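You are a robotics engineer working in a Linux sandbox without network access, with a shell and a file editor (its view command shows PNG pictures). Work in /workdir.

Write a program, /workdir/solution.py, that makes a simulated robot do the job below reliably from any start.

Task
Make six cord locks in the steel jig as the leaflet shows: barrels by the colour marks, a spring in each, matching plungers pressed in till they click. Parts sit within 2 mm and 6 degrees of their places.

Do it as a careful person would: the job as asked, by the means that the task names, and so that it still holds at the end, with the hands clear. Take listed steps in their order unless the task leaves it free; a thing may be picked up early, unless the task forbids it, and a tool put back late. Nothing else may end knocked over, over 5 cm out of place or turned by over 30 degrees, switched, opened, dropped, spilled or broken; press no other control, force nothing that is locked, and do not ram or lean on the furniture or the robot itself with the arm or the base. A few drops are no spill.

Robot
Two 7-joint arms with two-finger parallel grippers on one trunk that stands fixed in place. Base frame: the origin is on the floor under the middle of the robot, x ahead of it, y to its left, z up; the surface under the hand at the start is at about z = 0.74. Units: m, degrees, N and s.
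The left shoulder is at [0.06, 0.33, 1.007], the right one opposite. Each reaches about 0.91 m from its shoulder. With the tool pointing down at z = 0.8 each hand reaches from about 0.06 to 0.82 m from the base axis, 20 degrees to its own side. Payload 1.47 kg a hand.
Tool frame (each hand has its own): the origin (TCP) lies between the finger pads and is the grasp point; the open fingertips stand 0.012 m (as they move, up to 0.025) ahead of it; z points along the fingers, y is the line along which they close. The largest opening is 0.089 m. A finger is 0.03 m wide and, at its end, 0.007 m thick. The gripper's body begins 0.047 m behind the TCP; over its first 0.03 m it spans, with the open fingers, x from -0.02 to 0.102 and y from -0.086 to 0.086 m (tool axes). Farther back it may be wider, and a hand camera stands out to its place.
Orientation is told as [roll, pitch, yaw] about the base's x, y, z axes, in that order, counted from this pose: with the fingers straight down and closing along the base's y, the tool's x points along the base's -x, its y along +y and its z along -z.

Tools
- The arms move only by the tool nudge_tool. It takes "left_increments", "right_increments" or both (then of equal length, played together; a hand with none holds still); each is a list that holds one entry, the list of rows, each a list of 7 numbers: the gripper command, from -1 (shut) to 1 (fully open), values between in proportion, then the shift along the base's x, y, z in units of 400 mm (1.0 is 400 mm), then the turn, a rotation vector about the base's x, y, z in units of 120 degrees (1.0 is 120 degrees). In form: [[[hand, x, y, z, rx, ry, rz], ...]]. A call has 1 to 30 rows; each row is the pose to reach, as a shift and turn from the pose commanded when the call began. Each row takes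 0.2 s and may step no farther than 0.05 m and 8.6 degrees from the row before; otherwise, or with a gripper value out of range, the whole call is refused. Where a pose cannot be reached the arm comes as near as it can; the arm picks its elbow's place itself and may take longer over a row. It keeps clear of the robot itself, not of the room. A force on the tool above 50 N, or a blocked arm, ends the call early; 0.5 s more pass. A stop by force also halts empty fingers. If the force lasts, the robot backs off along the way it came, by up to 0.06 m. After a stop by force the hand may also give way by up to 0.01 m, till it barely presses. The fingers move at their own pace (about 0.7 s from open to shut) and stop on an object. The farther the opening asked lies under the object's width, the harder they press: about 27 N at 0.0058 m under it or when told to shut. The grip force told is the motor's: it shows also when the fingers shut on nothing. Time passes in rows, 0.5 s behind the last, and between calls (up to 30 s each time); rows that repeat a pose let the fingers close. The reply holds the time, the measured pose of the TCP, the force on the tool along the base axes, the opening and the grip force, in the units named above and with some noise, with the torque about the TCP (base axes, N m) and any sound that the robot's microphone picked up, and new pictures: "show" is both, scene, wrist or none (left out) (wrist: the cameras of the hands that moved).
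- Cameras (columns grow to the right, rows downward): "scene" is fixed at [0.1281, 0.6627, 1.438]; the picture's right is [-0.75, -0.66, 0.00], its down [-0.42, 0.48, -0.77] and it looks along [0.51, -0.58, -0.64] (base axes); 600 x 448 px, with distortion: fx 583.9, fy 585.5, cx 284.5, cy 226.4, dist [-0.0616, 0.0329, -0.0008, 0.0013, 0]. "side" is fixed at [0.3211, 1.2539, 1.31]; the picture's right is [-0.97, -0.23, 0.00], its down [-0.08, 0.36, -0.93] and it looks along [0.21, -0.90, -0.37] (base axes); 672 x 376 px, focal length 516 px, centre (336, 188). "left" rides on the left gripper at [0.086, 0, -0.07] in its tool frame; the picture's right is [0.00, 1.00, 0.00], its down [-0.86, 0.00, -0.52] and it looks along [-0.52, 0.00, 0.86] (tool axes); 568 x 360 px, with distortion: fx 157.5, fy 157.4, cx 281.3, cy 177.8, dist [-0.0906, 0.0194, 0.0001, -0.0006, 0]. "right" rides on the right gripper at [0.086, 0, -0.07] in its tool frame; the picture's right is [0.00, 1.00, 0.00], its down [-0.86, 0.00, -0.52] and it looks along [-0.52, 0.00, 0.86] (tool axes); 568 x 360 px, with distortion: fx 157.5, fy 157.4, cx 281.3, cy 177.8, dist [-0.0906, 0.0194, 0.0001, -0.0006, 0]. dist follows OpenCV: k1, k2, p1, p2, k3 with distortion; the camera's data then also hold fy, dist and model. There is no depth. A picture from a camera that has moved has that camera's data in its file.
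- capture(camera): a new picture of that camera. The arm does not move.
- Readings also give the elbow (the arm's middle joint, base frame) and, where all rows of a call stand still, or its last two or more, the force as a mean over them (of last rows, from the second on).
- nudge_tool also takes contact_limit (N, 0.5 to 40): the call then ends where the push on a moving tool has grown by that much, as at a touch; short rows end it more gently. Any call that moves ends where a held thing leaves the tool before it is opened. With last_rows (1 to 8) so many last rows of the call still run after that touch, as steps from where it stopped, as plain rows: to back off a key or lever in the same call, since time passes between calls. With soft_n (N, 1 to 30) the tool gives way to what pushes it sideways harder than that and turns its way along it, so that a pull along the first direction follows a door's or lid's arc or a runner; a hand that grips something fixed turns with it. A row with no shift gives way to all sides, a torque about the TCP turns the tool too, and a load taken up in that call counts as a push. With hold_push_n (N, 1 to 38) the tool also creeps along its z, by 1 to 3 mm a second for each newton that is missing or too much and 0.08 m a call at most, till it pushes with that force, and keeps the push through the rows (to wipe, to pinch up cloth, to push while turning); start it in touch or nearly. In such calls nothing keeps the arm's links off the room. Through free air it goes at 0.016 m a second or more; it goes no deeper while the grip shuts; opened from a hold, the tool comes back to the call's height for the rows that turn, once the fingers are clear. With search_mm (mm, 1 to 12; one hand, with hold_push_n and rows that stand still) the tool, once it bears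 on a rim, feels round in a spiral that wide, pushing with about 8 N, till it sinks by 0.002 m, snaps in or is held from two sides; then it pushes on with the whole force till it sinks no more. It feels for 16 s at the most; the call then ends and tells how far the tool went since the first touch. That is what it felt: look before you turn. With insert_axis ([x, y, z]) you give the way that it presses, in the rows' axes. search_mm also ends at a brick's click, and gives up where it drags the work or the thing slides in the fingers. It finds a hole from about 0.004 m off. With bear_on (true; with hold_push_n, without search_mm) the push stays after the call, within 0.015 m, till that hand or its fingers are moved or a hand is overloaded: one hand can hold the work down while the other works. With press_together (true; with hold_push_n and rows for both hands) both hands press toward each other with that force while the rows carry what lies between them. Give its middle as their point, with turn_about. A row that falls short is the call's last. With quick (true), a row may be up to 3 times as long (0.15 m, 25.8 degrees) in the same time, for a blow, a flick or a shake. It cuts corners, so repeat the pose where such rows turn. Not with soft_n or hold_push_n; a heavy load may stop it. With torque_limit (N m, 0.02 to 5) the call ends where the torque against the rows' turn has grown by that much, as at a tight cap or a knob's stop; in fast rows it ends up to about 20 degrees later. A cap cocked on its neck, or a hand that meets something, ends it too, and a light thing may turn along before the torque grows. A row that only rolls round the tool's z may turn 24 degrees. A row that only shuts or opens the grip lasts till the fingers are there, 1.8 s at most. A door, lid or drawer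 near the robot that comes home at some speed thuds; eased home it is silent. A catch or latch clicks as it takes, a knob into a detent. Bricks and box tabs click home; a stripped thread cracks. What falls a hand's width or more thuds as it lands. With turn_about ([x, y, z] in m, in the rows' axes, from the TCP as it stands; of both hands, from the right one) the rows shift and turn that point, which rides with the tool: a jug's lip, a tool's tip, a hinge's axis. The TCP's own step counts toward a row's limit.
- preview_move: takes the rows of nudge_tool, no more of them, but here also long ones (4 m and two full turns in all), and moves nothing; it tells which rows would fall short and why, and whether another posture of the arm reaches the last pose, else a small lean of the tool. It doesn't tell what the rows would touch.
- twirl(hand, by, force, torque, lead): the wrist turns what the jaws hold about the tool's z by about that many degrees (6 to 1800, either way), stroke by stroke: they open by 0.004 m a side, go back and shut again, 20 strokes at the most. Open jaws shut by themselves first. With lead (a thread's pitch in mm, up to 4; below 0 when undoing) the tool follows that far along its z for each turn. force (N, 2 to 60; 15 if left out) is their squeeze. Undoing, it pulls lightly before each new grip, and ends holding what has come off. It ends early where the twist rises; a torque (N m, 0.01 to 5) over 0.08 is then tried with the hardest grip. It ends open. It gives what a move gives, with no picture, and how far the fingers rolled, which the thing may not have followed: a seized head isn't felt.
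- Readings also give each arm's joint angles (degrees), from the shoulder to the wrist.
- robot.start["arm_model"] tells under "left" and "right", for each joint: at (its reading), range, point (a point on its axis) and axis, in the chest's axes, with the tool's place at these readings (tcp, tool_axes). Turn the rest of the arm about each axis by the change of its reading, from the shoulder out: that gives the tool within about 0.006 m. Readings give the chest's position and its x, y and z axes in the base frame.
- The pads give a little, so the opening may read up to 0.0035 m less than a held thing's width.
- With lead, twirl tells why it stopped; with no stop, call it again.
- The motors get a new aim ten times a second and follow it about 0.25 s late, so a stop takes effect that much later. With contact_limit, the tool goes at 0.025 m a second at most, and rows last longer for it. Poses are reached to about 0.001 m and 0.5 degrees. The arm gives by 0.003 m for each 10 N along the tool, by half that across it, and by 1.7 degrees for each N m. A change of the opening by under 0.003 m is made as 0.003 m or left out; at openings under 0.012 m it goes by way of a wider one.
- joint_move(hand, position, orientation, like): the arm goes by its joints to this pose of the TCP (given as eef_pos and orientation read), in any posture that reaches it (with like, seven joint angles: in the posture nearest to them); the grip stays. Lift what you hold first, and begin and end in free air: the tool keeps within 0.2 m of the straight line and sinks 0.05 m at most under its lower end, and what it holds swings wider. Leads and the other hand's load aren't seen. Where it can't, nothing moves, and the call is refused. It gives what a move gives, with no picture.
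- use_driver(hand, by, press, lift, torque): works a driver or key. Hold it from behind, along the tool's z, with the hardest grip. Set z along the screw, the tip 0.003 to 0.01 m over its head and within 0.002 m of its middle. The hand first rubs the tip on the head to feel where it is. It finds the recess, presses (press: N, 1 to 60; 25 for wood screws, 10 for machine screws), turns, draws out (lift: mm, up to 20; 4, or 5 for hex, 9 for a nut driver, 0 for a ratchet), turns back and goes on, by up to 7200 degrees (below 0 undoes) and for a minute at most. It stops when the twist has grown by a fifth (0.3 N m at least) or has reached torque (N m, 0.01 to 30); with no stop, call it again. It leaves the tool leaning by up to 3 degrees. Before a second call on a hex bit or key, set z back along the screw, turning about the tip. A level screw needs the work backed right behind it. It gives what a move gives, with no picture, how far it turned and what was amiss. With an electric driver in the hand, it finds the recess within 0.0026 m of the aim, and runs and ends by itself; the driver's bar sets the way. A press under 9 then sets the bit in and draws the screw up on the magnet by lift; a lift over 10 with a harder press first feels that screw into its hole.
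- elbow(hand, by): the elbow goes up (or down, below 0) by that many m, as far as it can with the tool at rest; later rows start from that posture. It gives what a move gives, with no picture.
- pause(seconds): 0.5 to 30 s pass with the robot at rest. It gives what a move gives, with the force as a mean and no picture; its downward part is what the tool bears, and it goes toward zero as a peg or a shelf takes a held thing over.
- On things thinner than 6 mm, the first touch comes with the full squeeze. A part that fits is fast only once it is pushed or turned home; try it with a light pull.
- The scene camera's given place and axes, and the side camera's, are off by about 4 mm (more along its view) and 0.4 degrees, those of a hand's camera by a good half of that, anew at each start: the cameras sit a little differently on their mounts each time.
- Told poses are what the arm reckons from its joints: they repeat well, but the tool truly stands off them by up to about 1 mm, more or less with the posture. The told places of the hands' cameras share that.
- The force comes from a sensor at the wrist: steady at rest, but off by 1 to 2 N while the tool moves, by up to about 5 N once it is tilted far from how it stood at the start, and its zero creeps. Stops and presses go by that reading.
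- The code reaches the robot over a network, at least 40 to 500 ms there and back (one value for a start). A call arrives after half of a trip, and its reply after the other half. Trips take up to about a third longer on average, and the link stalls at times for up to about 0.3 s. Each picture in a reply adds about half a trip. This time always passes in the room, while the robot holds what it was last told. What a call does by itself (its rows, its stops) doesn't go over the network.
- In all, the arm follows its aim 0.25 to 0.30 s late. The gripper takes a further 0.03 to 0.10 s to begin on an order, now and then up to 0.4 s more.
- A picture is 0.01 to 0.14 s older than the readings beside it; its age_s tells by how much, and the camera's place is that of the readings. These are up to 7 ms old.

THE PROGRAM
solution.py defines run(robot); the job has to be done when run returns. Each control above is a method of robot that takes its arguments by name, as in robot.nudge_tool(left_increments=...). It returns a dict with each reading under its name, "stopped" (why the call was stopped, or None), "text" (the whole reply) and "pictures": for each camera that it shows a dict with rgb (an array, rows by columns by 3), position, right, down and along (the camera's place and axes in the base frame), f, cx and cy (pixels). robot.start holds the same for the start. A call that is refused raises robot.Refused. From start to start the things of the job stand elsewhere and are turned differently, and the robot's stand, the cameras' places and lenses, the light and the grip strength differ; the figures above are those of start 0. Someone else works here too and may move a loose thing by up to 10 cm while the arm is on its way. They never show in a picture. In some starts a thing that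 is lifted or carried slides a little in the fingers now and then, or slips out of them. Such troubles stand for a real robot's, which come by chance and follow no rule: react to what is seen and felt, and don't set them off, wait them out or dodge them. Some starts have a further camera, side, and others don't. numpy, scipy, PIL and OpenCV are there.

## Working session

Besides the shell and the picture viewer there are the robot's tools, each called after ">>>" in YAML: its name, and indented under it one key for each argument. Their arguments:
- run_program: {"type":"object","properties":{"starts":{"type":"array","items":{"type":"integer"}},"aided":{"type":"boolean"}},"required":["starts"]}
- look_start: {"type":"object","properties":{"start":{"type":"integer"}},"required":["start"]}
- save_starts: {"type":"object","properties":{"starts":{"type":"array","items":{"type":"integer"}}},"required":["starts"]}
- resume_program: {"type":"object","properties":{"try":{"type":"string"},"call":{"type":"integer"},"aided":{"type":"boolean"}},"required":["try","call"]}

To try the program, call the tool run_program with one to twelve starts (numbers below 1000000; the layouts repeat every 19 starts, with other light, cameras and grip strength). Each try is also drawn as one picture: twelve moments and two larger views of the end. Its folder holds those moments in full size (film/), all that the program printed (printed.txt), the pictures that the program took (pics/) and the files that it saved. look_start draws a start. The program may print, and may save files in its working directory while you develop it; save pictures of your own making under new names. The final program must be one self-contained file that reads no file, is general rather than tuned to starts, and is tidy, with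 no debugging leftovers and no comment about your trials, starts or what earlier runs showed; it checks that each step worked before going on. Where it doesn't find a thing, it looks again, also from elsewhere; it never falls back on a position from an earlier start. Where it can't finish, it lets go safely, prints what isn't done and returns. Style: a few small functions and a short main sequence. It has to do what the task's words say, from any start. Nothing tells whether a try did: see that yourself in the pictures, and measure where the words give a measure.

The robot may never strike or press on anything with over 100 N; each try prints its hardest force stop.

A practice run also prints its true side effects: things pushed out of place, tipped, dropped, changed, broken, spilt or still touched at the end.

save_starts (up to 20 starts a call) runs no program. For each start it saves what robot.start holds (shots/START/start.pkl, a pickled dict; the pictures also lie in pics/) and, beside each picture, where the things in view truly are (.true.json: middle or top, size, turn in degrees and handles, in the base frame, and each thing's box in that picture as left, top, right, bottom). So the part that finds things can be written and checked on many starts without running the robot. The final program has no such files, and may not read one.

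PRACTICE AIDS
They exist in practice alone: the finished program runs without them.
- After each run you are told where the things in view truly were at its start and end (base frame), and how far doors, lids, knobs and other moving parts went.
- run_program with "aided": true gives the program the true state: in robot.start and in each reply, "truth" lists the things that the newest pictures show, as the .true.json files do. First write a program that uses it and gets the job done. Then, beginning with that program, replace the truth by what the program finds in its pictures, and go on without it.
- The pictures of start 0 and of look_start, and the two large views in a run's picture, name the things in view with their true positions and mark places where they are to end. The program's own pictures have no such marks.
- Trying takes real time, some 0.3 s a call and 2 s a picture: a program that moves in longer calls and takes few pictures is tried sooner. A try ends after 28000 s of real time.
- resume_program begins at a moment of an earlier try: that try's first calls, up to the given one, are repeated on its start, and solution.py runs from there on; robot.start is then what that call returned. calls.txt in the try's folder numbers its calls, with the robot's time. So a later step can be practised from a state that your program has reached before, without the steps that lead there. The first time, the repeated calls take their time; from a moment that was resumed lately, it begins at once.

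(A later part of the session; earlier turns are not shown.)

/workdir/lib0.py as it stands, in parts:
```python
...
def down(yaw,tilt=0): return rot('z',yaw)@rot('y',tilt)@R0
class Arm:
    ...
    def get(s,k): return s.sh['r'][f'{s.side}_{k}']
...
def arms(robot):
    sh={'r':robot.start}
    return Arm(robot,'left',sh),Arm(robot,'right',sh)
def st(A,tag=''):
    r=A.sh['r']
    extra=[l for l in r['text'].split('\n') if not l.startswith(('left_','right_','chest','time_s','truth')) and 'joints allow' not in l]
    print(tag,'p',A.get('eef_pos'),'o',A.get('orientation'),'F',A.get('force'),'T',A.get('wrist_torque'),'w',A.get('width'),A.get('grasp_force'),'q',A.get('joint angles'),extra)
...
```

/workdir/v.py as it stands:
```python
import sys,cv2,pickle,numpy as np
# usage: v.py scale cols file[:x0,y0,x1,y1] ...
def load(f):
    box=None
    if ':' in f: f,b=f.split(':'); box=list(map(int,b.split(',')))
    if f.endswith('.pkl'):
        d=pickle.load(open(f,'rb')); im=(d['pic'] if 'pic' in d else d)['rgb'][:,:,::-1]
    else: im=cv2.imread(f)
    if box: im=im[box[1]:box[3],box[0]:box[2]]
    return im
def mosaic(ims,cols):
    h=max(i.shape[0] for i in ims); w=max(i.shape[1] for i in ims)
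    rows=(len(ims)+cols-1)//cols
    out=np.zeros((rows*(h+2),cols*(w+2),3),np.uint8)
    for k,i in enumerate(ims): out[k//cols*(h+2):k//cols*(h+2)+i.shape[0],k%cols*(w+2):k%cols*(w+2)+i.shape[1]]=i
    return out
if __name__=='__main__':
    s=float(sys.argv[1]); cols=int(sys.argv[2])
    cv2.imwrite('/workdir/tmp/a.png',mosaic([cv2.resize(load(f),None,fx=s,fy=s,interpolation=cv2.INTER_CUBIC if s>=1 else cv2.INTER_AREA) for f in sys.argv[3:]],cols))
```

View /workdir/tmp/a.png

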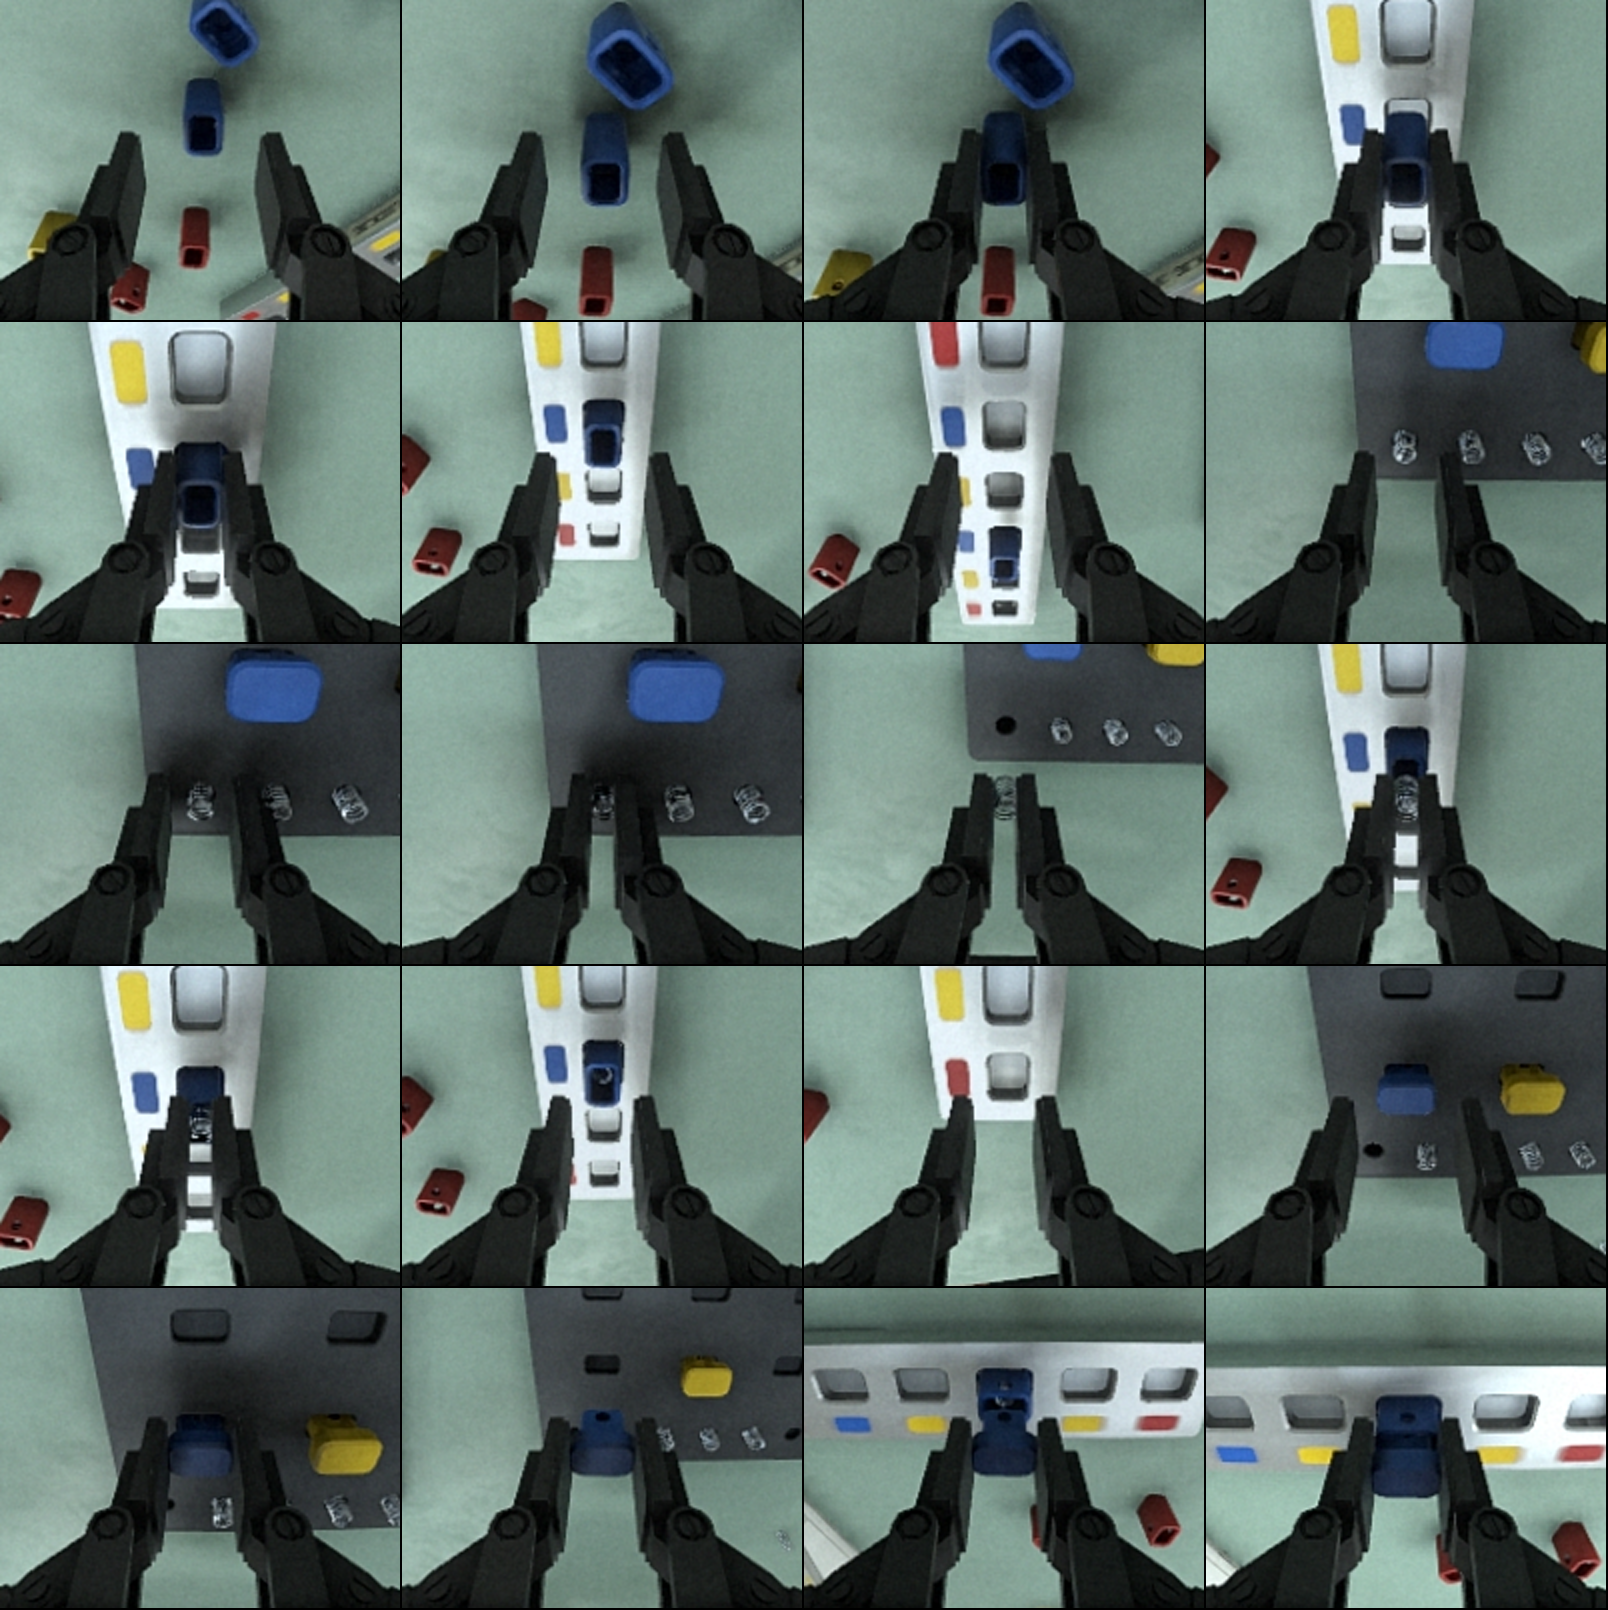

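```bash
cd /workdir; cat lib0.py > solution.py; cat >> solution.py <<'E'
def run(robot):
    L,Rr=arms(robot)
    L.sh['r']=robot.joint_move(hand='left',position=[0.55,0.2,0.88],orientation=[0,0,180],like=[0,10,0,110,0,80,0]); st(L,'jm')
    C=[np.array([0.55,0.2,0.88]),down(180)]
    def to(p,R=None,hold=0,step=0.045,tag='',**kw):
        R=C[1] if R is None else R
        d=np.array(p)-C[0]; w=Rot.from_matrix(R@C[1].T).as_rotvec(degrees=True)
        n=int(max(1,np.ceil(np.linalg.norm(d)/step-1e-6),np.ceil(np.linalg.norm(w)/8)))
        rows=[[1,*(d*k/n/0.4),*(w*k/n/120)] for k in range(1,n+1)]
        L.rows(rows+rows[-1:]*hold,**kw); C[0]=np.array(p); C[1]=R
        print(tag,np.round(d*1000,1),'err',np.round((L.p-C[0])*1000,1),np.round(Rot.from_matrix(L.R@R.T).as_rotvec(degrees=True),1),L.get('joint angles'))
    rng=np.random.default_rng(0)
    for k in range(3): to(C[0],tag='still')
    for k in range(8): to(C[0]+[0.0003,0,0],tag='x')
    for k in range(6): to(C[0]+[0,0.0003,0],tag='y')
    for k in range(5): to(C[0]+[0,0,-0.002],tag='z')
    for k in range(5):
        to(np.array([0.55,0.2,0.88])+rng.uniform(-1,1,3)*[0.08,0.1,0.03],down(180+rng.uniform(-40,40)),tag='big')
        to(C[0],tag='  still',hold=2)
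        to(C[0]-[0,0,0.02],tag='  down',step=0.005)
        to(C[0]-[0,0,0.02],tag='  downc',contact_limit=5)
E
```

```text
(no output)
```

>>> run_program:
  starts: [18]

```text
start 18: the program ran to its end; ended at 54 s after 43 calls; force stops 0; side effects: none; picture: runs/004_start18/film.png
truly, at the start (base frame, m): steel lock jig middle [0.602, 0.312, 0.75], turned 163.0 degrees; red flat barrel middle [0.583, 0.443, 0.755], turned 14.0 degrees; large lock spring middle [0.554, 0.152, 0.756], turned -91.0 degrees; blue flat barrel middle [0.722, 0.482, 0.755], turned -117.0 degrees; large lock spring middle [0.554, 0.121, 0.756], turned -41.0 degrees; yellow flat barrel middle [0.545, 0.528, 0.755], turned -81.0 degrees; large lock spring middle [0.553, 0.09, 0.756], turned 9.0 degrees; blue flat barrel middle [0.676, 0.473, 0.755], turned -159.0 degrees; large lock spring middle [0.552, 0.059, 0.756], turned 59.0 degrees; yellow flat barrel middle [0.628, 0.632, 0.755], turned -30.0 degrees; large lock spring middle [0.552, 0.028, 0.756], turned 109.0 degrees; red flat barrel middle [0.503, 0.466, 0.755], turned 63.0 degrees; large lock spring middle [0.409, -0.045, 0.749], turned -10.0 degrees; red flat plunger middle [0.834, 0.043, 0.748], turned -63.0 degrees; blue flat plunger middle [0.608, 0.131, 0.761], turned -91.0 degrees; yellow flat plunger middle [0.804, -0.081, 0.748], turned -121.0 degrees
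truly, at the end (base frame, m): steel lock jig middle [0.602, 0.312, 0.75], turned 163.0 degrees; red flat barrel middle [0.583, 0.443, 0.755], turned 14.0 degrees; large lock spring middle [0.554, 0.152, 0.756], turned -91.0 degrees; blue flat barrel middle [0.722, 0.482, 0.755], turned -117.0 degrees; large lock spring middle [0.554, 0.121, 0.756], turned -41.0 degrees; yellow flat barrel middle [0.545, 0.528, 0.755], turned -81.0 degrees; large lock spring middle [0.553, 0.09, 0.756], turned 9.0 degrees; blue flat barrel middle [0.676, 0.473, 0.755], turned -159.0 degrees; large lock spring middle [0.552, 0.059, 0.756], turned 59.0 degrees; yellow flat barrel middle [0.628, 0.632, 0.755], turned -30.0 degrees; large lock spring middle [0.552, 0.028, 0.756], turned 109.0 degrees; red flat barrel middle [0.503, 0.466, 0.755], turned 63.0 degrees; large lock spring middle [0.409, -0.045, 0.749], turned -10.0 degrees; red flat plunger middle [0.834, 0.043, 0.748], turned -63.0 degrees; blue flat plunger middle [0.608, 0.131, 0.761], turned -91.0 degrees; yellow flat plunger middle [0.804, -0.081, 0.748], turned -121.0 degrees
, 20.3]
z [ 0.  0. -2.] err [ 0.2  0.1 -0.3] [-0.2 -0.   0.1] [-10.4, 14.9, 26.3, 115.9, -8.1, 51.0, 20.4]
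z [ 0.  0. -2.] err [ 0.3  0.2 -0.4] [-0.2 -0.   0.1] [-10.3, 15.1, 26.3, 116.0, -8.3, 50.7, 20.5]
z [ 0.  0. -2.] err [0.4 0.1 0.4] [-0.2 -0.   0.1] [-10.3, 15.2, 26.3, 116.0, -8.3, 50.5, 20.5]
z [ 0.  0. -2.] err [0.5 0.1 0.4] [-0.2 -0.   0. ] [-10.3, 15.4, 26.2, 116.1, -8.5, 50.3, 20.6]
big [ 19.5 -47.8 -17.5] err [ 0.1 -0.3  0.7] [0.1 0.1 0.2] [-8.8, 24.1, 30.8, 108.7, -15.6, 51.3, -8.9]
  still [0. 0. 0.] err [-0.2 -0.2  0.3] [0.1 0.1 0.1] [-8.8, 24.1, 30.8, 108.8, -15.6, 51.3, -8.9]
  down [  0.   0. -20.] err [-0.  -0.2 -0.7] [0.1 0.1 0.1] [-8.0, 26.2, 29.7, 109.6, -17.0, 48.7, -8.0]
  downc [  0.   0. -20.] err [-0.4  0.   0.1] [0.1 0.1 0.1] [-7.3, 28.0, 28.8, 110.4, -18.3, 46.2, -7.1]
big [ 28.2 128.6  73.9] err [0.3 0.2 0.5] [-0.1 -0.3  0.1] [-11.1, 19.0, 17.8, 107.3, -7.0, 54.4, 28.2]
  still [0. 0. 0.] err [ 0.2 -0.1 -0.4] [-0.  -0.3 -0.1] [-11.1, 19.0, 17.8, 107.3, -7.1, 54.4, 28.2]
  down [  0.   0. -20.] err [ 0.1 -0.6 -0.1] [-0.  -0.3 -0.1] [-10.7, 20.6, 17.4, 108.6, -7.7, 51.6, 28.7]
  downc [  0.   0. -20.] err [-0.3  0.1 -0.4] [-0.  -0.3 -0.1] [-12.6, 22.7, 19.2, 109.7, -9.7, 49.0, 30.0]
big [-43.1   4.5  52.6] err [ 0.1  0.2 -0.5] [-0.1 -0.  -0.2] [-22.0, 11.0, 28.2, 116.7, -6.3, 53.7, -30.5]
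  still [0. 0. 0.] err [ 0.4  0.2 -0.3] [-0.1  0.1 -0. ] [-22.0, 11.1, 28.2, 116.6, -6.4, 53.8, -30.3]
  down [  0.   0. -20.] err [-0.3  0.3 -0.4] [-0.1  0.1 -0.1] [-21.5, 12.8, 27.7, 118.1, -7.5, 50.8, -29.5]
  downc [  0.   0. -20.] err [-0.1 -0.   0. ] [-0.1  0.1 -0. ] [-21.0, 14.8, 27.1, 119.2, -8.9, 48.0, -28.5]
big [  50.2 -180.3   34.8] err [ 0.4  1.  -0.1] [ 0.3 -0.1  0.1] [0.7, 29.5, 26.5, 92.7, -14.8, 61.3, 5.6]
  still [0. 0. 0.] err [-0.2  0.3  0.1] [ 0.1 -0.2 -0.1] [0.6, 29.3, 26.7, 92.9, -14.8, 61.1, 5.4]
  down [  0.   0. -20.] err [-0.3 -0.  -0.4] [ 0.1 -0.2 -0.1] [-0.7, 31.1, 28.2, 94.3, -16.8, 58.8, 6.7]
  downc [  0.   0. -20.] err [-0.4  0.4 -0.6] [ 0.1 -0.2 -0.1] [-0.4, 32.6, 27.5, 95.4, -17.6, 56.2, 7.3]
big [  0.9 101.6  14.2] err [-0.  -0.4  0. ] [-0.  -0.2 -0.1] [-7.7, 24.8, 23.1, 103.2, -11.7, 54.1, 14.1]
  still [0. 0. 0.] err [ 0.3  0.1 -0.3] [ 0.1 -0.1 -0.1] [-7.7, 24.9, 23.0, 103.1, -11.9, 54.2, 14.1]
  down [  0.   0. -20.] err [-0.3 -0.2 -0.2] [ 0.1 -0.1 -0.1] [-7.2, 26.6, 22.4, 104.2, -12.7, 51.7, 14.7]
  downc [  0.   0. -20.] err [-0.  -0.3 -0.1] [ 0.1 -0.1 -0.1] [-6.7, 28.4, 21.7, 104.9, -13.6, 49.1, 15.3]
```

```bash
cd /workdir; cat runs/004*/printed.txt | cut -c1-170
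```

```text
jm p [0.55, 0.2003, 0.8797] o [0.3, -0.1, -179.9] F [-0.3, 0.0, 0.3] T [0.02, -0.03, 0.01] w 0.0887 0.1 q [-10.5, 14.1, 26.7, 116.1, -7.7, 51.5, 20.4] []
still [0. 0. 0.] err [0.  0.1 0. ] [-0.2 -0.   0.1] [-10.4, 14.1, 26.6, 116.1, -7.7, 51.5, 20.4]
still [0. 0. 0.] err [ 0.   0.1 -0.1] [-0.2 -0.   0.1] [-10.4, 14.1, 26.6, 116.1, -7.7, 51.5, 20.4]
still [0. 0. 0.] err [ 0.   0.1 -0.1] [-0.2 -0.   0.1] [-10.4, 14.1, 26.6, 116.1, -7.7, 51.5, 20.4]
x [0.3 0.  0. ] err [-0.3  0.1 -0.1] [-0.2 -0.   0.1] [-10.4, 14.1, 26.6, 116.1, -7.7, 51.5, 20.4]
x [0.3 0.  0. ] err [-0.6  0.1 -0.1] [-0.2 -0.   0.1] [-10.4, 14.1, 26.6, 116.1, -7.7, 51.5, 20.4]
x [0.3 0.  0. ] err [ 0.3  0.  -0.1] [-0.3 -0.   0.1] [-10.4, 14.3, 26.6, 115.8, -7.8, 51.5, 20.4]
x [0.3 0.  0. ] err [ 0.1  0.1 -0.2] [-0.2 -0.   0.1] [-10.4, 14.4, 26.6, 115.8, -7.8, 51.6, 20.4]
x [0.3 0.  0. ] err [-0.2  0.1 -0.2] [-0.2 -0.   0.1] [-10.4, 14.4, 26.6, 115.8, -7.8, 51.6, 20.4]
x [0.3 0.  0. ] err [-0.5  0.1 -0.2] [-0.2 -0.   0.1] [-10.4, 14.4, 26.6, 115.8, -7.8, 51.6, 20.4]
x [0.3 0.  0. ] err [-0.8  0.1 -0.2] [-0.2 -0.   0.1] [-10.4, 14.4, 26.6, 115.8, -7.8, 51.6, 20.4]
x [0.3 0.  0. ] err [ 0.5 -0.2  0.1] [-0.2 -0.   0.1] [-10.3, 14.6, 26.5, 115.4, -8.0, 51.7, 20.5]
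y [0.  0.3 0. ] err [0.1 0.6 0. ] [-0.2 -0.   0.1] [-10.4, 14.5, 26.5, 115.6, -7.9, 51.6, 20.3]
y [0.  0.3 0. ] err [0.  0.2 0. ] [-0.2 -0.   0.1] [-10.4, 14.5, 26.5, 115.6, -7.9, 51.6, 20.3]
y [0.  0.3 0. ] err [ 0.  -0.1  0. ] [-0.2 -0.   0.1] [-10.4, 14.5, 26.5, 115.6, -7.9, 51.6, 20.3]
y [0.  0.3 0. ] err [ 0.  -0.4  0. ] [-0.2 -0.   0.1] [-10.4, 14.5, 26.5, 115.6, -7.9, 51.6, 20.4]
y [0.  0.3 0. ] err [-0.1  0.7  0. ] [-0.2 -0.   0.1] [-10.5, 14.4, 26.5, 115.7, -7.8, 51.6, 20.2]
y [0.  0.3 0. ] err [-0.1  0.3  0.1] [-0.2 -0.   0.1] [-10.5, 14.4, 26.5, 115.7, -7.8, 51.6, 20.2]
z [ 0.  0. -2.] err [ 0.1  0.1 -0.4] [-0.2  0.1  0.1] [-10.5, 14.6, 26.4, 115.8, -8.0, 51.3, 20.3]
z [ 0.  0. -2.] err [ 0.2  0.1 -0.3] [-0.2 -0.   0.1] [-10.4, 14.9, 26.3, 115.9, -8.1, 51.0, 20.4]
z [ 0.  0. -2.] err [ 0.3  0.2 -0.4] [-0.2 -0.   0.1] [-10.3, 15.1, 26.3, 116.0, -8.3, 50.7, 20.5]
z [ 0.  0. -2.] err [0.4 0.1 0.4] [-0.2 -0.   0.1] [-10.3, 15.2, 26.3, 116.0, -8.3, 50.5, 20.5]
z [ 0.  0. -2.] err [0.5 0.1 0.4] [-0.2 -0.   0. ] [-10.3, 15.4, 26.2, 116.1, -8.5, 50.3, 20.6]
big [ 19.5 -47.8 -17.5] err [ 0.1 -0.3  0.7] [0.1 0.1 0.2] [-8.8, 24.1, 30.8, 108.7, -15.6, 51.3, -8.9]
  still [0. 0. 0.] err [-0.2 -0.2  0.3] [0.1 0.1 0.1] [-8.8, 24.1, 30.8, 108.8, -15.6, 51.3, -8.9]
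  down [  0.   0. -20.] err [-0.  -0.2 -0.7] [0.1 0.1 0.1] [-8.0, 26.2, 29.7, 109.6, -17.0, 48.7, -8.0]
  downc [  0.   0. -20.] err [-0.4  0.   0.1] [0.1 0.1 0.1] [-7.3, 28.0, 28.8, 110.4, -18.3, 46.2, -7.1]
big [ 28.2 128.6  73.9] err [0.3 0.2 0.5] [-0.1 -0.3  0.1] [-11.1, 19.0, 17.8, 107.3, -7.0, 54.4, 28.2]
  still [0. 0. 0.] err [ 0.2 -0.1 -0.4] [-0.  -0.3 -0.1] [-11.1, 19.0, 17.8, 107.3, -7.1, 54.4, 28.2]
  down [  0.   0. -20.] err [ 0.1 -0.6 -0.1] [-0.  -0.3 -0.1] [-10.7, 20.6, 17.4, 108.6, -7.7, 51.6, 28.7]
  downc [  0.   0. -20.] err [-0.3  0.1 -0.4] [-0.  -0.3 -0.1] [-12.6, 22.7, 19.2, 109.7, -9.7, 49.0, 30.0]
big [-43.1   4.5  52.6] err [ 0.1  0.2 -0.5] [-0.1 -0.  -0.2] [-22.0, 11.0, 28.2, 116.7, -6.3, 53.7, -30.5]
  still [0. 0. 0.] err [ 0.4  0.2 -0.3] [-0.1  0.1 -0. ] [-22.0, 11.1, 28.2, 116.6, -6.4, 53.8, -30.3]
  down [  0.   0. -20.] err [-0.3  0.3 -0.4] [-0.1  0.1 -0.1] [-21.5, 12.8, 27.7, 118.1, -7.5, 50.8, -29.5]
  downc [  0.   0. -20.] err [-0.1 -0.   0. ] [-0.1  0.1 -0. ] [-21.0, 14.8, 27.1, 119.2, -8.9, 48.0, -28.5]
big [  50.2 -180.3   34.8] err [ 0.4  1.  -0.1] [ 0.3 -0.1  0.1] [0.7, 29.5, 26.5, 92.7, -14.8, 61.3, 5.6]
  still [0. 0. 0.] err [-0.2  0.3  0.1] [ 0.1 -0.2 -0.1] [0.6, 29.3, 26.7, 92.9, -14.8, 61.1, 5.4]
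  down [  0.   0. -20.] err [-0.3 -0.  -0.4] [ 0.1 -0.2 -0.1] [-0.7, 31.1, 28.2, 94.3, -16.8, 58.8, 6.7]
  downc [  0.   0. -20.] err [-0.4  0.4 -0.6] [ 0.1 -0.2 -0.1] [-0.4, 32.6, 27.5, 95.4, -17.6, 56.2, 7.3]
big [  0.9 101.6  14.2] err [-0.  -0.4  0. ] [-0.  -0.2 -0.1] [-7.7, 24.8, 23.1, 103.2, -11.7, 54.1, 14.1]
  still [0. 0. 0.] err [ 0.3  0.1 -0.3] [ 0.1 -0.1 -0.1] [-7.7, 24.9, 23.0, 103.1, -11.9, 54.2, 14.1]
  down [  0.   0. -20.] err [-0.3 -0.2 -0.2] [ 0.1 -0.1 -0.1] [-7.2, 26.6, 22.4, 104.2, -12.7, 51.7, 14.7]
  downc [  0.   0. -20.] err [-0.  -0.3 -0.1] [ 0.1 -0.1 -0.1] [-6.7, 28.4, 21.7, 104.9, -13.6, 49.1, 15.3]
```

```bash
cd /workdir; cat > lib1.py <<'E'
import numpy as np, cv2, pickle, time, os
from scipy.spatial.transform import Rotation as Rot
R0=np.diag([-1.,1,-1])
def rot(axis,deg): return Rot.from_euler(axis,deg,degrees=True).as_matrix()
def tool(h,t=0): return rot('z',h)@rot('y',-t)@np.diag([1.,-1,-1])
class Arm:
    def __init__(s,robot,side,shared):
        s.robot,s.side,s.sh=robot,side,shared
        s.grip=1.0; s.cp,s.cR=s.p,s.R
    def get(s,k): return s.sh['r'][f'{s.side}_{k}']
    @property
    def p(s): return np.array(s.get('eef_pos'))
    @property
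    def R(s): return Rot.from_euler('xyz',s.get('orientation'),degrees=True).as_matrix()@R0
    def home(s,p,R,like=[0,10,0,110,0,80,0]):
        s.sh['r']=s.robot.joint_move(hand=s.side,position=list(map(float,p)),orientation=Rot.from_matrix(R@R0).as_euler('xyz',degrees=True).tolist(),like=like); s.cp,s.cR=np.array(p,float),R
    def move(s,p=None,R=None,w=None,step=0.045,hold=0,**kw):
        if w is not None: s.grip=max(-1,min(1,w/0.0444-1))
        p=s.cp if p is None else np.array(p,float); R=s.cR if R is None else R
        d=p-s.cp; v=Rot.from_matrix(R@s.cR.T).as_rotvec(degrees=True)
        n=int(max(1,np.ceil(np.linalg.norm(d)/step),np.ceil(np.linalg.norm(v)/8)))
        rows=[[s.grip,*(d*k/n/0.4),*(v*k/n/120)] for k in range(1,n+1)]
        rows+=rows[-1:]*hold
        r=s.sh['r']=s.robot.nudge_tool(**{f'{s.side}_increments':[[list(map(float,x)) for x in rows]]},**kw)
        s.cp,s.cR=p,R
        if r['stopped']: s.cp=s.cp+d*((s.p-p)@d)/(d@d+1e-12)
        if 'out of reach' in r['text']: s.cp,s.cR=s.p,s.R; print('REACH')
        return r
    def look(s,name=None,cam=None):
        cam=cam or s.side
        r=s.robot.capture(camera=cam)
        pic=r['pictures'][cam]
        if name:
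            pickle.dump(dict(pic=pic,p=s.p,R=s.R,w=s.get('width'),truth=r.get('truth')),open(name+'.pkl','wb'))
        s.truth=r.get('truth')
        return pic
    def tr(s,near,rad=0.015,cam=None):
        s.look(cam=cam)
        for t in s.truth:
            if np.hypot(t['centre'][0]-near[0],t['centre'][1]-near[1])<rad and 'jig' not in t['name']: print('   truth',t['name'],t['centre'],t['yaw'],t['tilt'])
def arms(robot):
    sh={'r':robot.start}
    return Arm(robot,'left',sh),Arm(robot,'right',sh)
def st(A,tag=''):
    r=A.sh['r']
    extra=[l[:90] for l in r['text'].split('\n') if not l.startswith(('left_','right_','chest','time_s','truth')) and 'joints allow' not in l]
    print(tag,'p',A.get('eef_pos'),'F',A.get('force'),'w',A.get('width'),extra)
Z=lambda p,z:np.array([p[0],p[1],z])
def near(a,ref=0,per=180): return (a-ref+per/2)%per-per/2+ref
E
cat lib1.py > solution.py; cat >> solution.py <<'E'
def run(robot):
    L,Rr=arms(robot)
    Rr.home([0.45,-0.4,0.95],tool(0)); L.home([0.45,0.33,0.95],tool(0))
    a=np.radians(163); ex=np.array([np.cos(a),np.sin(a),0]); ey=np.array([-np.sin(a),np.cos(a),0])
    P=[np.array([0.602,0.312,0])+(0.044*i-0.11)*ex+0.006*ey for i in range(6)]
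    B=[(0.583,0.443,14),(0.722,0.482,-117),(0.545,0.528,-81),(0.676,0.473,-159),(0.628,0.632,-30),(0.503,0.466,63)]
    for i,b in enumerate(B):
        Rb=tool(near(b[2])); Rj=tool(-17)
        L.move(Z(b,0.83),Rb,w=0.034); L.move(Z(b,0.781),step=0.015); L.move(w=0); L.move(Z(b,0.835))
        L.move(Z(P[i],0.835),Rj); L.move(Z(P[i],0.805)); L.move(Z(P[i],0.786),contact_limit=5); st(L,'barrel')
        L.move(w=0.03); L.move(Z(P[i],0.835))
    S=[(0.554,0.152),(0.554,0.121),(0.553,0.09),(0.552,0.059),(0.552,0.028),(0.409,-0.045)]
    for i,(s,off,zz) in enumerate(zip(S,[1.5,2.5,3.5,-3,0,2],[0,0,0,0,0.009,0.009])):
        L.move(Z(s,0.83),tool(0),w=0.022); L.move(Z(s,0.7835-0.007*(i==5)),step=0.015); L.move(w=0); L.move(Z(s,0.835))
        Q=P[i]+ex*off/1000
        L.move(Z(Q,0.835),tool(73)); L.move(Z(Q,0.82)); L.move(Z(Q,0.8055+zz),contact_limit=2); st(L,f'spring off {off} {zz}')
        L.move(w=0.02); L.move(Z(Q,0.82))
        h=np.radians(73); L.move(Z(P[i]-0.086*np.array([np.cos(h),np.sin(h),0]),0.815)); L.look(f's{i}'); print(P[i].round(4)); L.tr(P[i]); L.move(Z(L.cp,0.835))
    for i,s in ((3,(0.608,0.131)),(2,(0.607,0.073))):
        L.move(Z(s,0.84),tool(-1),w=0.04); L.move(Z(s,0.792),step=0.015); L.move(w=0); L.move(Z(s,0.85))
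        L.move(Z(P[i],0.85),tool(73)); L.move(Z(P[i],0.838)); L.move(Z(P[i],0.81),contact_limit=4); st(L,'plunger')
        L.move(w=0.038); L.move(Z(P[i],0.835)); L.tr(P[i]); L.move(w=0)
        L.move(Z(P[i],0.81),contact_limit=3); st(L,'touch')
        for k in range(10):
            L.move(L.cp-[0,0,0.001],hold=1); st(L)
        L.move(Z(P[i],0.84)); L.tr(P[i])
    s=(0.617,-0.06)
    L.move(Z(L.cp,0.87),w=0.088)
    for k,(h,t) in enumerate([(60,0),(-30,30),(-120,0),(30,20)]):
        L.move([0.56,0.0,0.87],tool(h/2,t)); L.move(Z(s,0.83),tool(h,t)); L.move(Z(s,0.79)-0.04*np.array([np.cos(np.radians(h)),np.sin(np.radians(h)),0])+[0,0,0.005]); L.look(f'ly{k}'); L.move(Z(L.cp,0.87)); L.move([0.56,0.0,0.87],tool(h/2,t))
    print([t for t in L.truth if 'plunger' in t['name']])
E
```

```text
(no output)
```

>>> run_program:
  starts: [18]
  aided: true

```text
start 18: the program ran to its end; ended at 282 s after 207 calls; force stops 0; side effects: none; picture: runs/005_start18/film.png
truly, at the start (base frame, m): steel lock jig middle [0.602, 0.312, 0.75], turned 163.0 degrees; red flat barrel middle [0.583, 0.443, 0.755], turned 14.0 degrees; large lock spring middle [0.554, 0.152, 0.756], turned -91.0 degrees; blue flat barrel middle [0.722, 0.482, 0.755], turned -117.0 degrees; large lock spring middle [0.554, 0.121, 0.756], turned -41.0 degrees; yellow flat barrel middle [0.545, 0.528, 0.755], turned -81.0 degrees; large lock spring middle [0.553, 0.09, 0.756], turned 9.0 degrees; blue flat barrel middle [0.676, 0.473, 0.755], turned -159.0 degrees; large lock spring middle [0.552, 0.059, 0.756], turned 59.0 degrees; yellow flat barrel middle [0.628, 0.632, 0.755], turned -30.0 degrees; large lock spring middle [0.552, 0.028, 0.756], turned 109.0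 degrees; red flat barrel middle [0.503, 0.466, 0.755], turned 63.0 degrees; large lock spring middle [0.409, -0.045, 0.749], turned -10.0 degrees; red flat plunger middle [0.834, 0.043, 0.748], turned -63.0 degrees; blue flat plunger middle [0.608, 0.131, 0.761], turned -91.0 degrees; yellow flat plunger middle [0.804, -0.081, 0.748], turned -121.0 degrees
truly, at the end (base frame, m): steel lock jig middle [0.602, 0.312, 0.75], turned 163.0 degrees; red flat barrel middle [0.706, 0.274, 0.765], turned -17.0 degrees; blue flat barrel middle [0.664, 0.287, 0.765], turned 163.0 degrees; yellow flat barrel middle [0.622, 0.3, 0.765], turned -17.0 degrees; blue flat barrel middle [0.579, 0.312, 0.765], turned 163.0 degrees; yellow flat barrel middle [0.537, 0.326, 0.765], turned -18.0 degrees; red flat barrel middle [0.495, 0.338, 0.765], turned -17.0 degrees; red flat plunger middle [0.834, 0.043, 0.748], turned -63.0 degrees; blue flat plunger middle [0.579, 0.312, 0.785], turned -17.0 degrees; yellow flat plunger middle [0.804, -0.081, 0.748], turned -121.0 degrees; blue flat plunger middle [0.617, -0.06, 0.748], turned 60.0 degrees; yellow flat plunger middle [0.621, 0.299, 0.786], turned -16.0 degrees; red flat plunger middle [0.73, 0.136, 0.748], turned 11.0 degrees; black counting board middle [0.602, 0.074, 0.747], turned -91.0 degrees; orange back stop middle [0.545, -0.395, 0.746], turned -10.0 degrees; silver stripper plate middle [0.58, -0.268, 0.758], turned -87.0 degrees
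ruth blue flat plunger [0.579, 0.312, 0.786] -17.0 0
touch p [0.5791, 0.3128, 0.8242] F [-0.5, -0.1, 0.8] w 0.0 ['stopped in row 1 (left hand): the force on the tool changed by as much as was asked; the c']
 p [0.5793, 0.3128, 0.8241] F [-0.2, 0.0, 2.3] w 0.0 []
 p [0.5795, 0.3127, 0.8239] F [-0.7, 0.0, 3.9] w 0.0 []
 p [0.58, 0.3125, 0.8239] F [-1.1, -0.1, 5.6] w 0.0 []
 p [0.58, 0.3126, 0.8238] F [-1.1, 0.1, 7.1] w 0.0 []
 p [0.5803, 0.3126, 0.8237] F [-1.8, -0.1, 9.3] w 0.0 []
 p [0.5802, 0.3127, 0.8236] F [-1.9, -0.2, 10.6] w 0.0 []
 p [0.5804, 0.3127, 0.8236] F [-2.6, -0.1, 12.3] w 0.0 []
 p [0.5807, 0.3129, 0.8234] F [-3.5, -0.1, 14.0] w 0.0 []
 p [0.581, 0.313, 0.8234] F [-4.1, -0.1, 15.7] w 0.0 []
 p [0.5813, 0.313, 0.8228] F [-4.7, -0.2, 16.0] w 0.0 ['heard: snap']
   truth blue flat barrel [0.579, 0.312, 0.765] 163.0 0
   truth large lock spring [0.579, 0.312, 0.761] 126.0 0
   truth blue flat plunger [0.579, 0.312, 0.785] -17.0 0
plunger p [0.6218, 0.3001, 0.816] F [0.4, 0.0, 0.5] w 0.0259 ['stopped in row 1 (left hand): the force on the tool changed by as much as was asked; the c']
   truth yellow flat barrel [0.622, 0.3, 0.765] -17.0 0
   truth large lock spring [0.622, 0.3, 0.761] 88.0 0
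touch p [0.6213, 0.3004, 0.8238] F [0.9, 0.1, 1.1] w 0.0 ['stopped in row 1 (left hand): the force on the tool changed by as much as was asked; the c']
 p [0.6213, 0.3003, 0.8237] F [0.7, 0.0, 2.3] w 0.0 []
 p [0.6216, 0.3004, 0.8236] F [0.4, 0.0, 3.9] w 0.0 []
 p [0.6218, 0.3004, 0.824] F [-0.4, -0.1, 5.3] w 0.0 []
 p [0.6219, 0.3002, 0.8239] F [-0.5, 0.4, 6.5] w 0.0 []
 p [0.6221, 0.3001, 0.8238] F [-1.3, 0.6, 8.4] w 0.0 []
 p [0.622, 0.3003, 0.8237] F [-1.2, 0.1, 9.6] w 0.0 []
 p [0.6223, 0.3003, 0.8237] F [-2.5, 0.2, 11.3] w 0.0 []
 p [0.6226, 0.3004, 0.8236] F [-3.0, 0.2, 12.7] w 0.0 []
 p [0.6227, 0.3005, 0.8235] F [-3.6, 0.2, 14.2] w 0.0 []
 p [0.6231, 0.3005, 0.8234] F [-4.2, 0.4, 15.7] w 0.0 []
   truth yellow flat barrel [0.622, 0.3, 0.765] -17.0 0
   truth large lock spring [0.622, 0.3, 0.761] 88.0 0
[{'name': 'red flat plunger', 'centre': [0.834, 0.043, 0.748], 'size': [0.026, 0.018, 0.028], 'yaw': -63.0, 'tilt': 79, 'foot_top_z': [0.736, 0.759]}, {'name': 'blue flat plunger', 'centre': [0.579, 0.312, 0.785], 'size': [0.026, 0.018, 0.028], 'yaw': -17.0, 'tilt': 0, 'foot_top_z': [0.771, 0.799]}, {'name': 'yellow flat plunger', 'centre': [0.804, -0.081, 0.748], 'size': [0.026, 0.018, 0.028], 'yaw': -121.0, 'tilt': 79, 'foot_top_z': [0.736, 0.759]}]
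```

```bash
cd /workdir/runs/005*; cat printed.txt | cut -c1-150 | head -48;  python3 ../../v.py 4 4 $(for n in 0 1 2 3 4 5; do echo s$n.pkl:231,40,331,120; done) $(for n in 0 1 2 3; do echo ly$n.pkl:231,110,331,200; done)
```

```text
barrel p [0.7059, 0.274, 0.7909] F [-0.3, 0.1, 0.9] w 0.018 ['stopped in row 1 (left hand): the force on the tool changed by as much as was asked; the
barrel p [0.6638, 0.2869, 0.7899] F [0.2, -0.4, 0.4] w 0.018 ['stopped in row 1 (left hand): the force on the tool changed by as much as was asked; th
barrel p [0.6214, 0.3002, 0.7913] F [0.3, 0.0, 0.4] w 0.018 ['stopped in row 1 (left hand): the force on the tool changed by as much as was asked; the
barrel p [0.5797, 0.3125, 0.7915] F [0.1, -0.2, 0.2] w 0.018 ['stopped in row 1 (left hand): the force on the tool changed by as much as was asked; th
barrel p [0.5369, 0.3255, 0.7911] F [-0.3, -0.2, 0.7] w 0.018 ['stopped in row 1 (left hand): the force on the tool changed by as much as was asked; t
barrel p [0.495, 0.3384, 0.7911] F [0.0, 0.1, 0.8] w 0.018 ['stopped in row 1 (left hand): the force on the tool changed by as much as was asked; the 
spring off 1.5 0 p [0.7042, 0.2746, 0.8055] F [0.1, -0.1, 0.3] w 0.0101 []
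[0.7054 0.2741 0.    ]
   truth red flat barrel [0.706, 0.274, 0.765] -17.0 0
   truth large lock spring [0.707, 0.275, 0.761] -26.0 0
spring off 2.5 0 p [0.6607, 0.2876, 0.8046] F [0.6, -0.6, 0.1] w 0.0095 ['stopped in row 1 (left hand): the force on the tool changed by as much as wa
[0.6634 0.287  0.    ]
   truth blue flat barrel [0.664, 0.287, 0.765] 163.0 0
   truth large lock spring [0.663, 0.288, 0.761] 28.0 0
spring off 3.5 0 p [0.6182, 0.3006, 0.8055] F [0.3, -0.2, -0.4] w 0.0101 []
[0.6213 0.2998 0.    ]
   truth yellow flat barrel [0.622, 0.3, 0.765] -17.0 0
   truth large lock spring [0.622, 0.301, 0.761] 88.0 0
spring off -3 0 p [0.5826, 0.3117, 0.8053] F [0.5, -0.3, -0.1] w 0.0101 []
[0.5792 0.3127 0.    ]
   truth blue flat barrel [0.579, 0.313, 0.765] 163.0 0
   truth large lock spring [0.58, 0.312, 0.761] 126.0 0
spring off 0 0.009 p [0.5373, 0.3256, 0.8144] F [0.2, -0.2, -0.4] w 0.0101 []
[0.5371 0.3256 0.    ]
   truth yellow flat barrel [0.537, 0.326, 0.765] -18.0 0
   truth large lock spring [0.536, 0.325, 0.761] -177.0 0
spring off 2 0.009 p [0.4933, 0.3386, 0.8149] F [0.4, -0.3, 0.0] w 0.0095 []
[0.4951 0.3384 0.    ]
   truth red flat barrel [0.495, 0.338, 0.765] -17.0 0
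   truth large lock spring [0.494, 0.338, 0.761] 53.0 0
plunger p [0.5793, 0.3128, 0.817] F [0.6, -0.4, 0.9] w 0.0259 ['stopped in row 1 (left hand): the force on the tool changed by as much as was asked; t
   truth blue flat barrel [0.579, 0.312, 0.765] 163.0 0
   truth large lock spring [0.58, 0.312, 0.761] 126.0 0
   truth blue flat plunger [0.579, 0.312, 0.786] -17.0 0
touch p [0.5791, 0.3128, 0.8242] F [-0.5, -0.1, 0.8] w 0.0 ['stopped in row 1 (left hand): the force on the tool changed by as much as was asked; the 
 p [0.5793, 0.3128, 0.8241] F [-0.2, 0.0, 2.3] w 0.0 []
 p [0.5795, 0.3127, 0.8239] F [-0.7, 0.0, 3.9] w 0.0 []
 p [0.58, 0.3125, 0.8239] F [-1.1, -0.1, 5.6] w 0.0 []
 p [0.58, 0.3126, 0.8238] F [-1.1, 0.1, 7.1] w 0.0 []
 p [0.5803, 0.3126, 0.8237] F [-1.8, -0.1, 9.3] w 0.0 []
 p [0.5802, 0.3127, 0.8236] F [-1.9, -0.2, 10.6] w 0.0 []
 p [0.5804, 0.3127, 0.8236] F [-2.6, -0.1, 12.3] w 0.0 []
 p [0.5807, 0.3129, 0.8234] F [-3.5, -0.1, 14.0] w 0.0 []
 p [0.581, 0.313, 0.8234] F [-4.1, -0.1, 15.7] w 0.0 []
 p [0.5813, 0.313, 0.8228] F [-4.7, -0.2, 16.0] w 0.0 ['heard: snap']
   truth blue flat barrel [0.579, 0.312, 0.765] 163.0 0
   truth large lock spring [0.579, 0.312, 0.761] 126.0 0
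   truth blue flat plunger [0.579, 0.312, 0.785] -17.0 0
```

View /workdir/tmp/a.png

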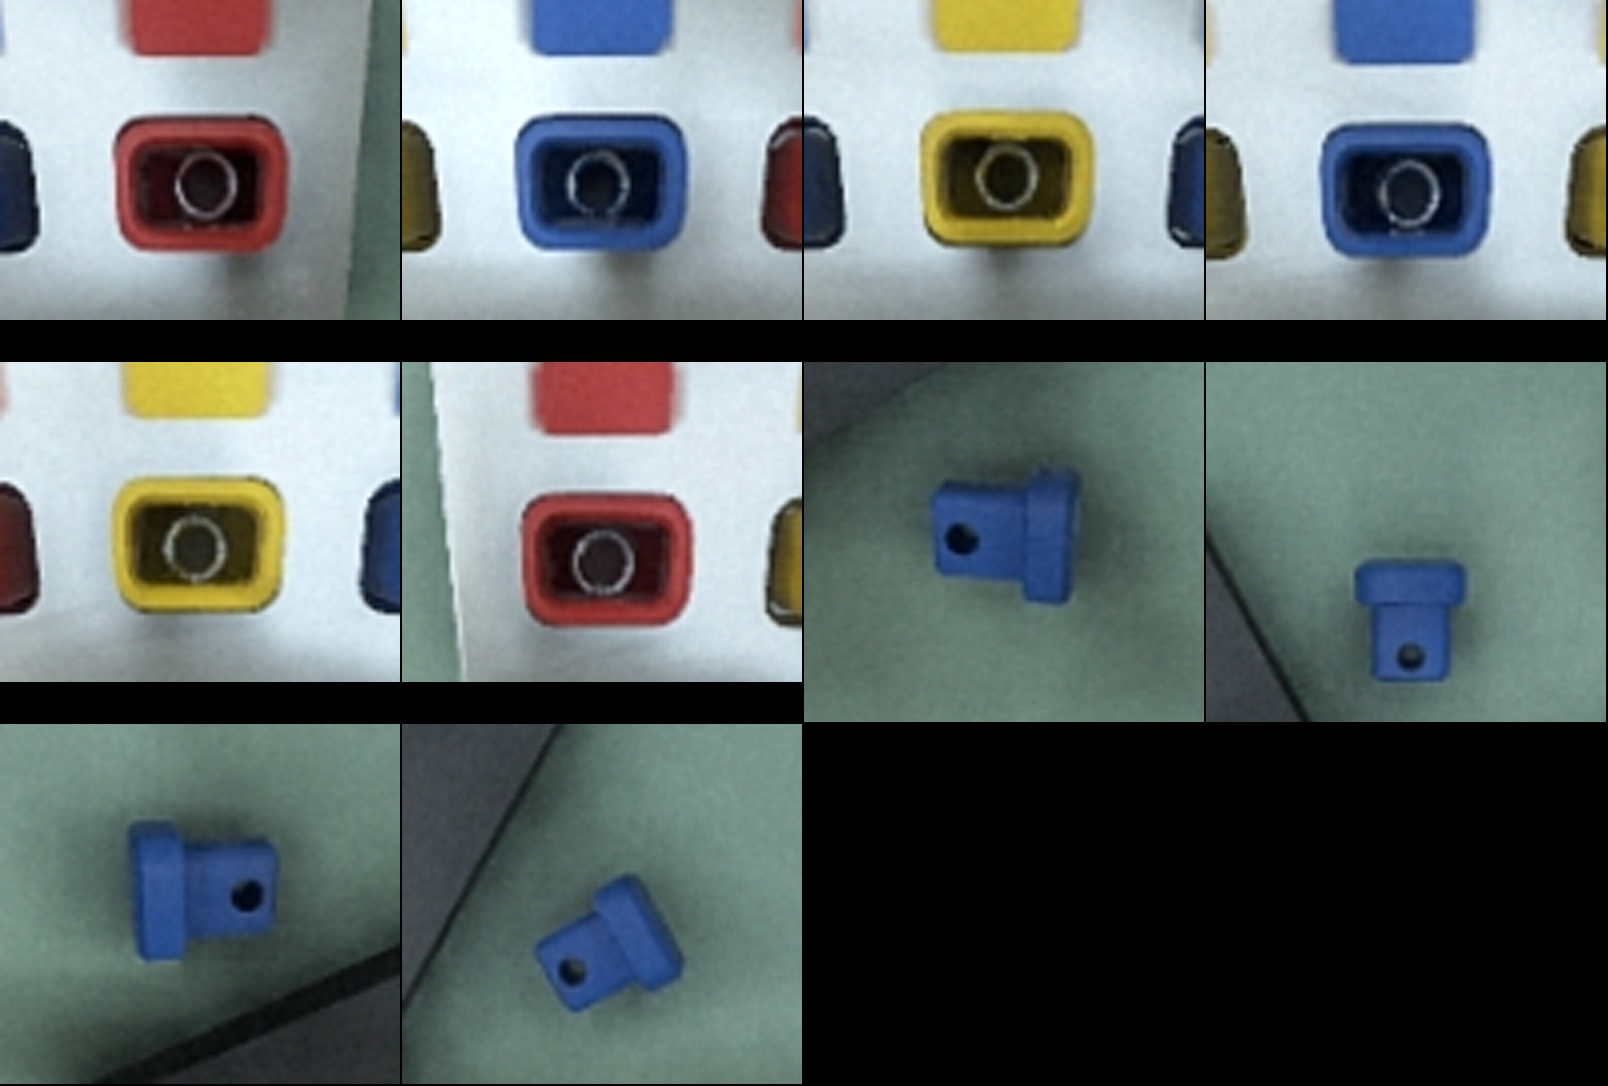

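```bash
cd /workdir; cat lib1.py > solution.py; cat >> solution.py <<'E'
def run(robot):
    L,Rr=arms(robot)
    Rr.home([0.42,-0.3,0.95],tool(0,20)); L.home([0.42,0.4,0.95],tool(0,20))
    for A,ys in ((Rr,(-0.27,-0.04)),(L,(0.48,0.22))):
        for k,(x,y) in enumerate([(0.40,ys[0]),(0.40,ys[1]),(0.66,ys[1]),(0.66,ys[0])]):
            A.move([x,y,0.87],tool(0,20),hold=1); A.look(f'sv_{A.side}{k}')
        A.move([0.42,np.sign(ys[0])*0.45,0.95],tool(0,0))
    T={}
    for cam in ('scene','side'):
        try:
            for t in robot.capture(camera=cam)['truth']: T[(t['name'],tuple(t['centre']))]=t
        except Exception as e: print(e)
    T=list(T.values()); pickle.dump(T,open('truth.pkl','wb'))
    rng=np.random.default_rng(int(T[0]['centre'][0]*1000))
    def close(A,c,name,h,t,w,z):
        d=np.array([np.cos(np.radians(h)),np.sin(np.radians(h)),0])
        A.move(Z(A.cp,0.87)); A.move(Z(c-0.045*d,0.87),tool(h,t),w=w); A.move(Z(c-0.045*d,z),hold=1); A.look(name)
    jig=[t for t in T if 'jig' in t['name']][0]
    for k,h in enumerate((-90,0,90)):
        hh=near(jig['yaw'],0,90)+h
        close(L,np.array(jig['centre'])-[0.02,0,0],f'jig{k}',hh,0,0.088,0.85)
    for k,t in enumerate([t for t in T if 'barrel' in t['name'] and t['centre'][0]<0.72][:3]):
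        close(L,np.array(t['centre']),f'bar{k}',near(t['yaw'],0,90),10*k,0.04,0.815)
    L.move(Z(L.cp,0.9)); L.move([0.42,0.45,0.95],tool(0,0))
    for k,t in enumerate([t for t in T if 'spring' in t['name']][:4]):
        close(Rr,np.array(t['centre']),f'spr{k}',20,5*k,0.03,0.815)
    for k,t in enumerate([t for t in T if 'plunger' in t['name'] and t['centre'][0]<0.8][:3]):
        close(Rr,np.array(t['centre']),f'plu{k}',0,20,0.04,0.815)
E
```

```text
(no output)
```

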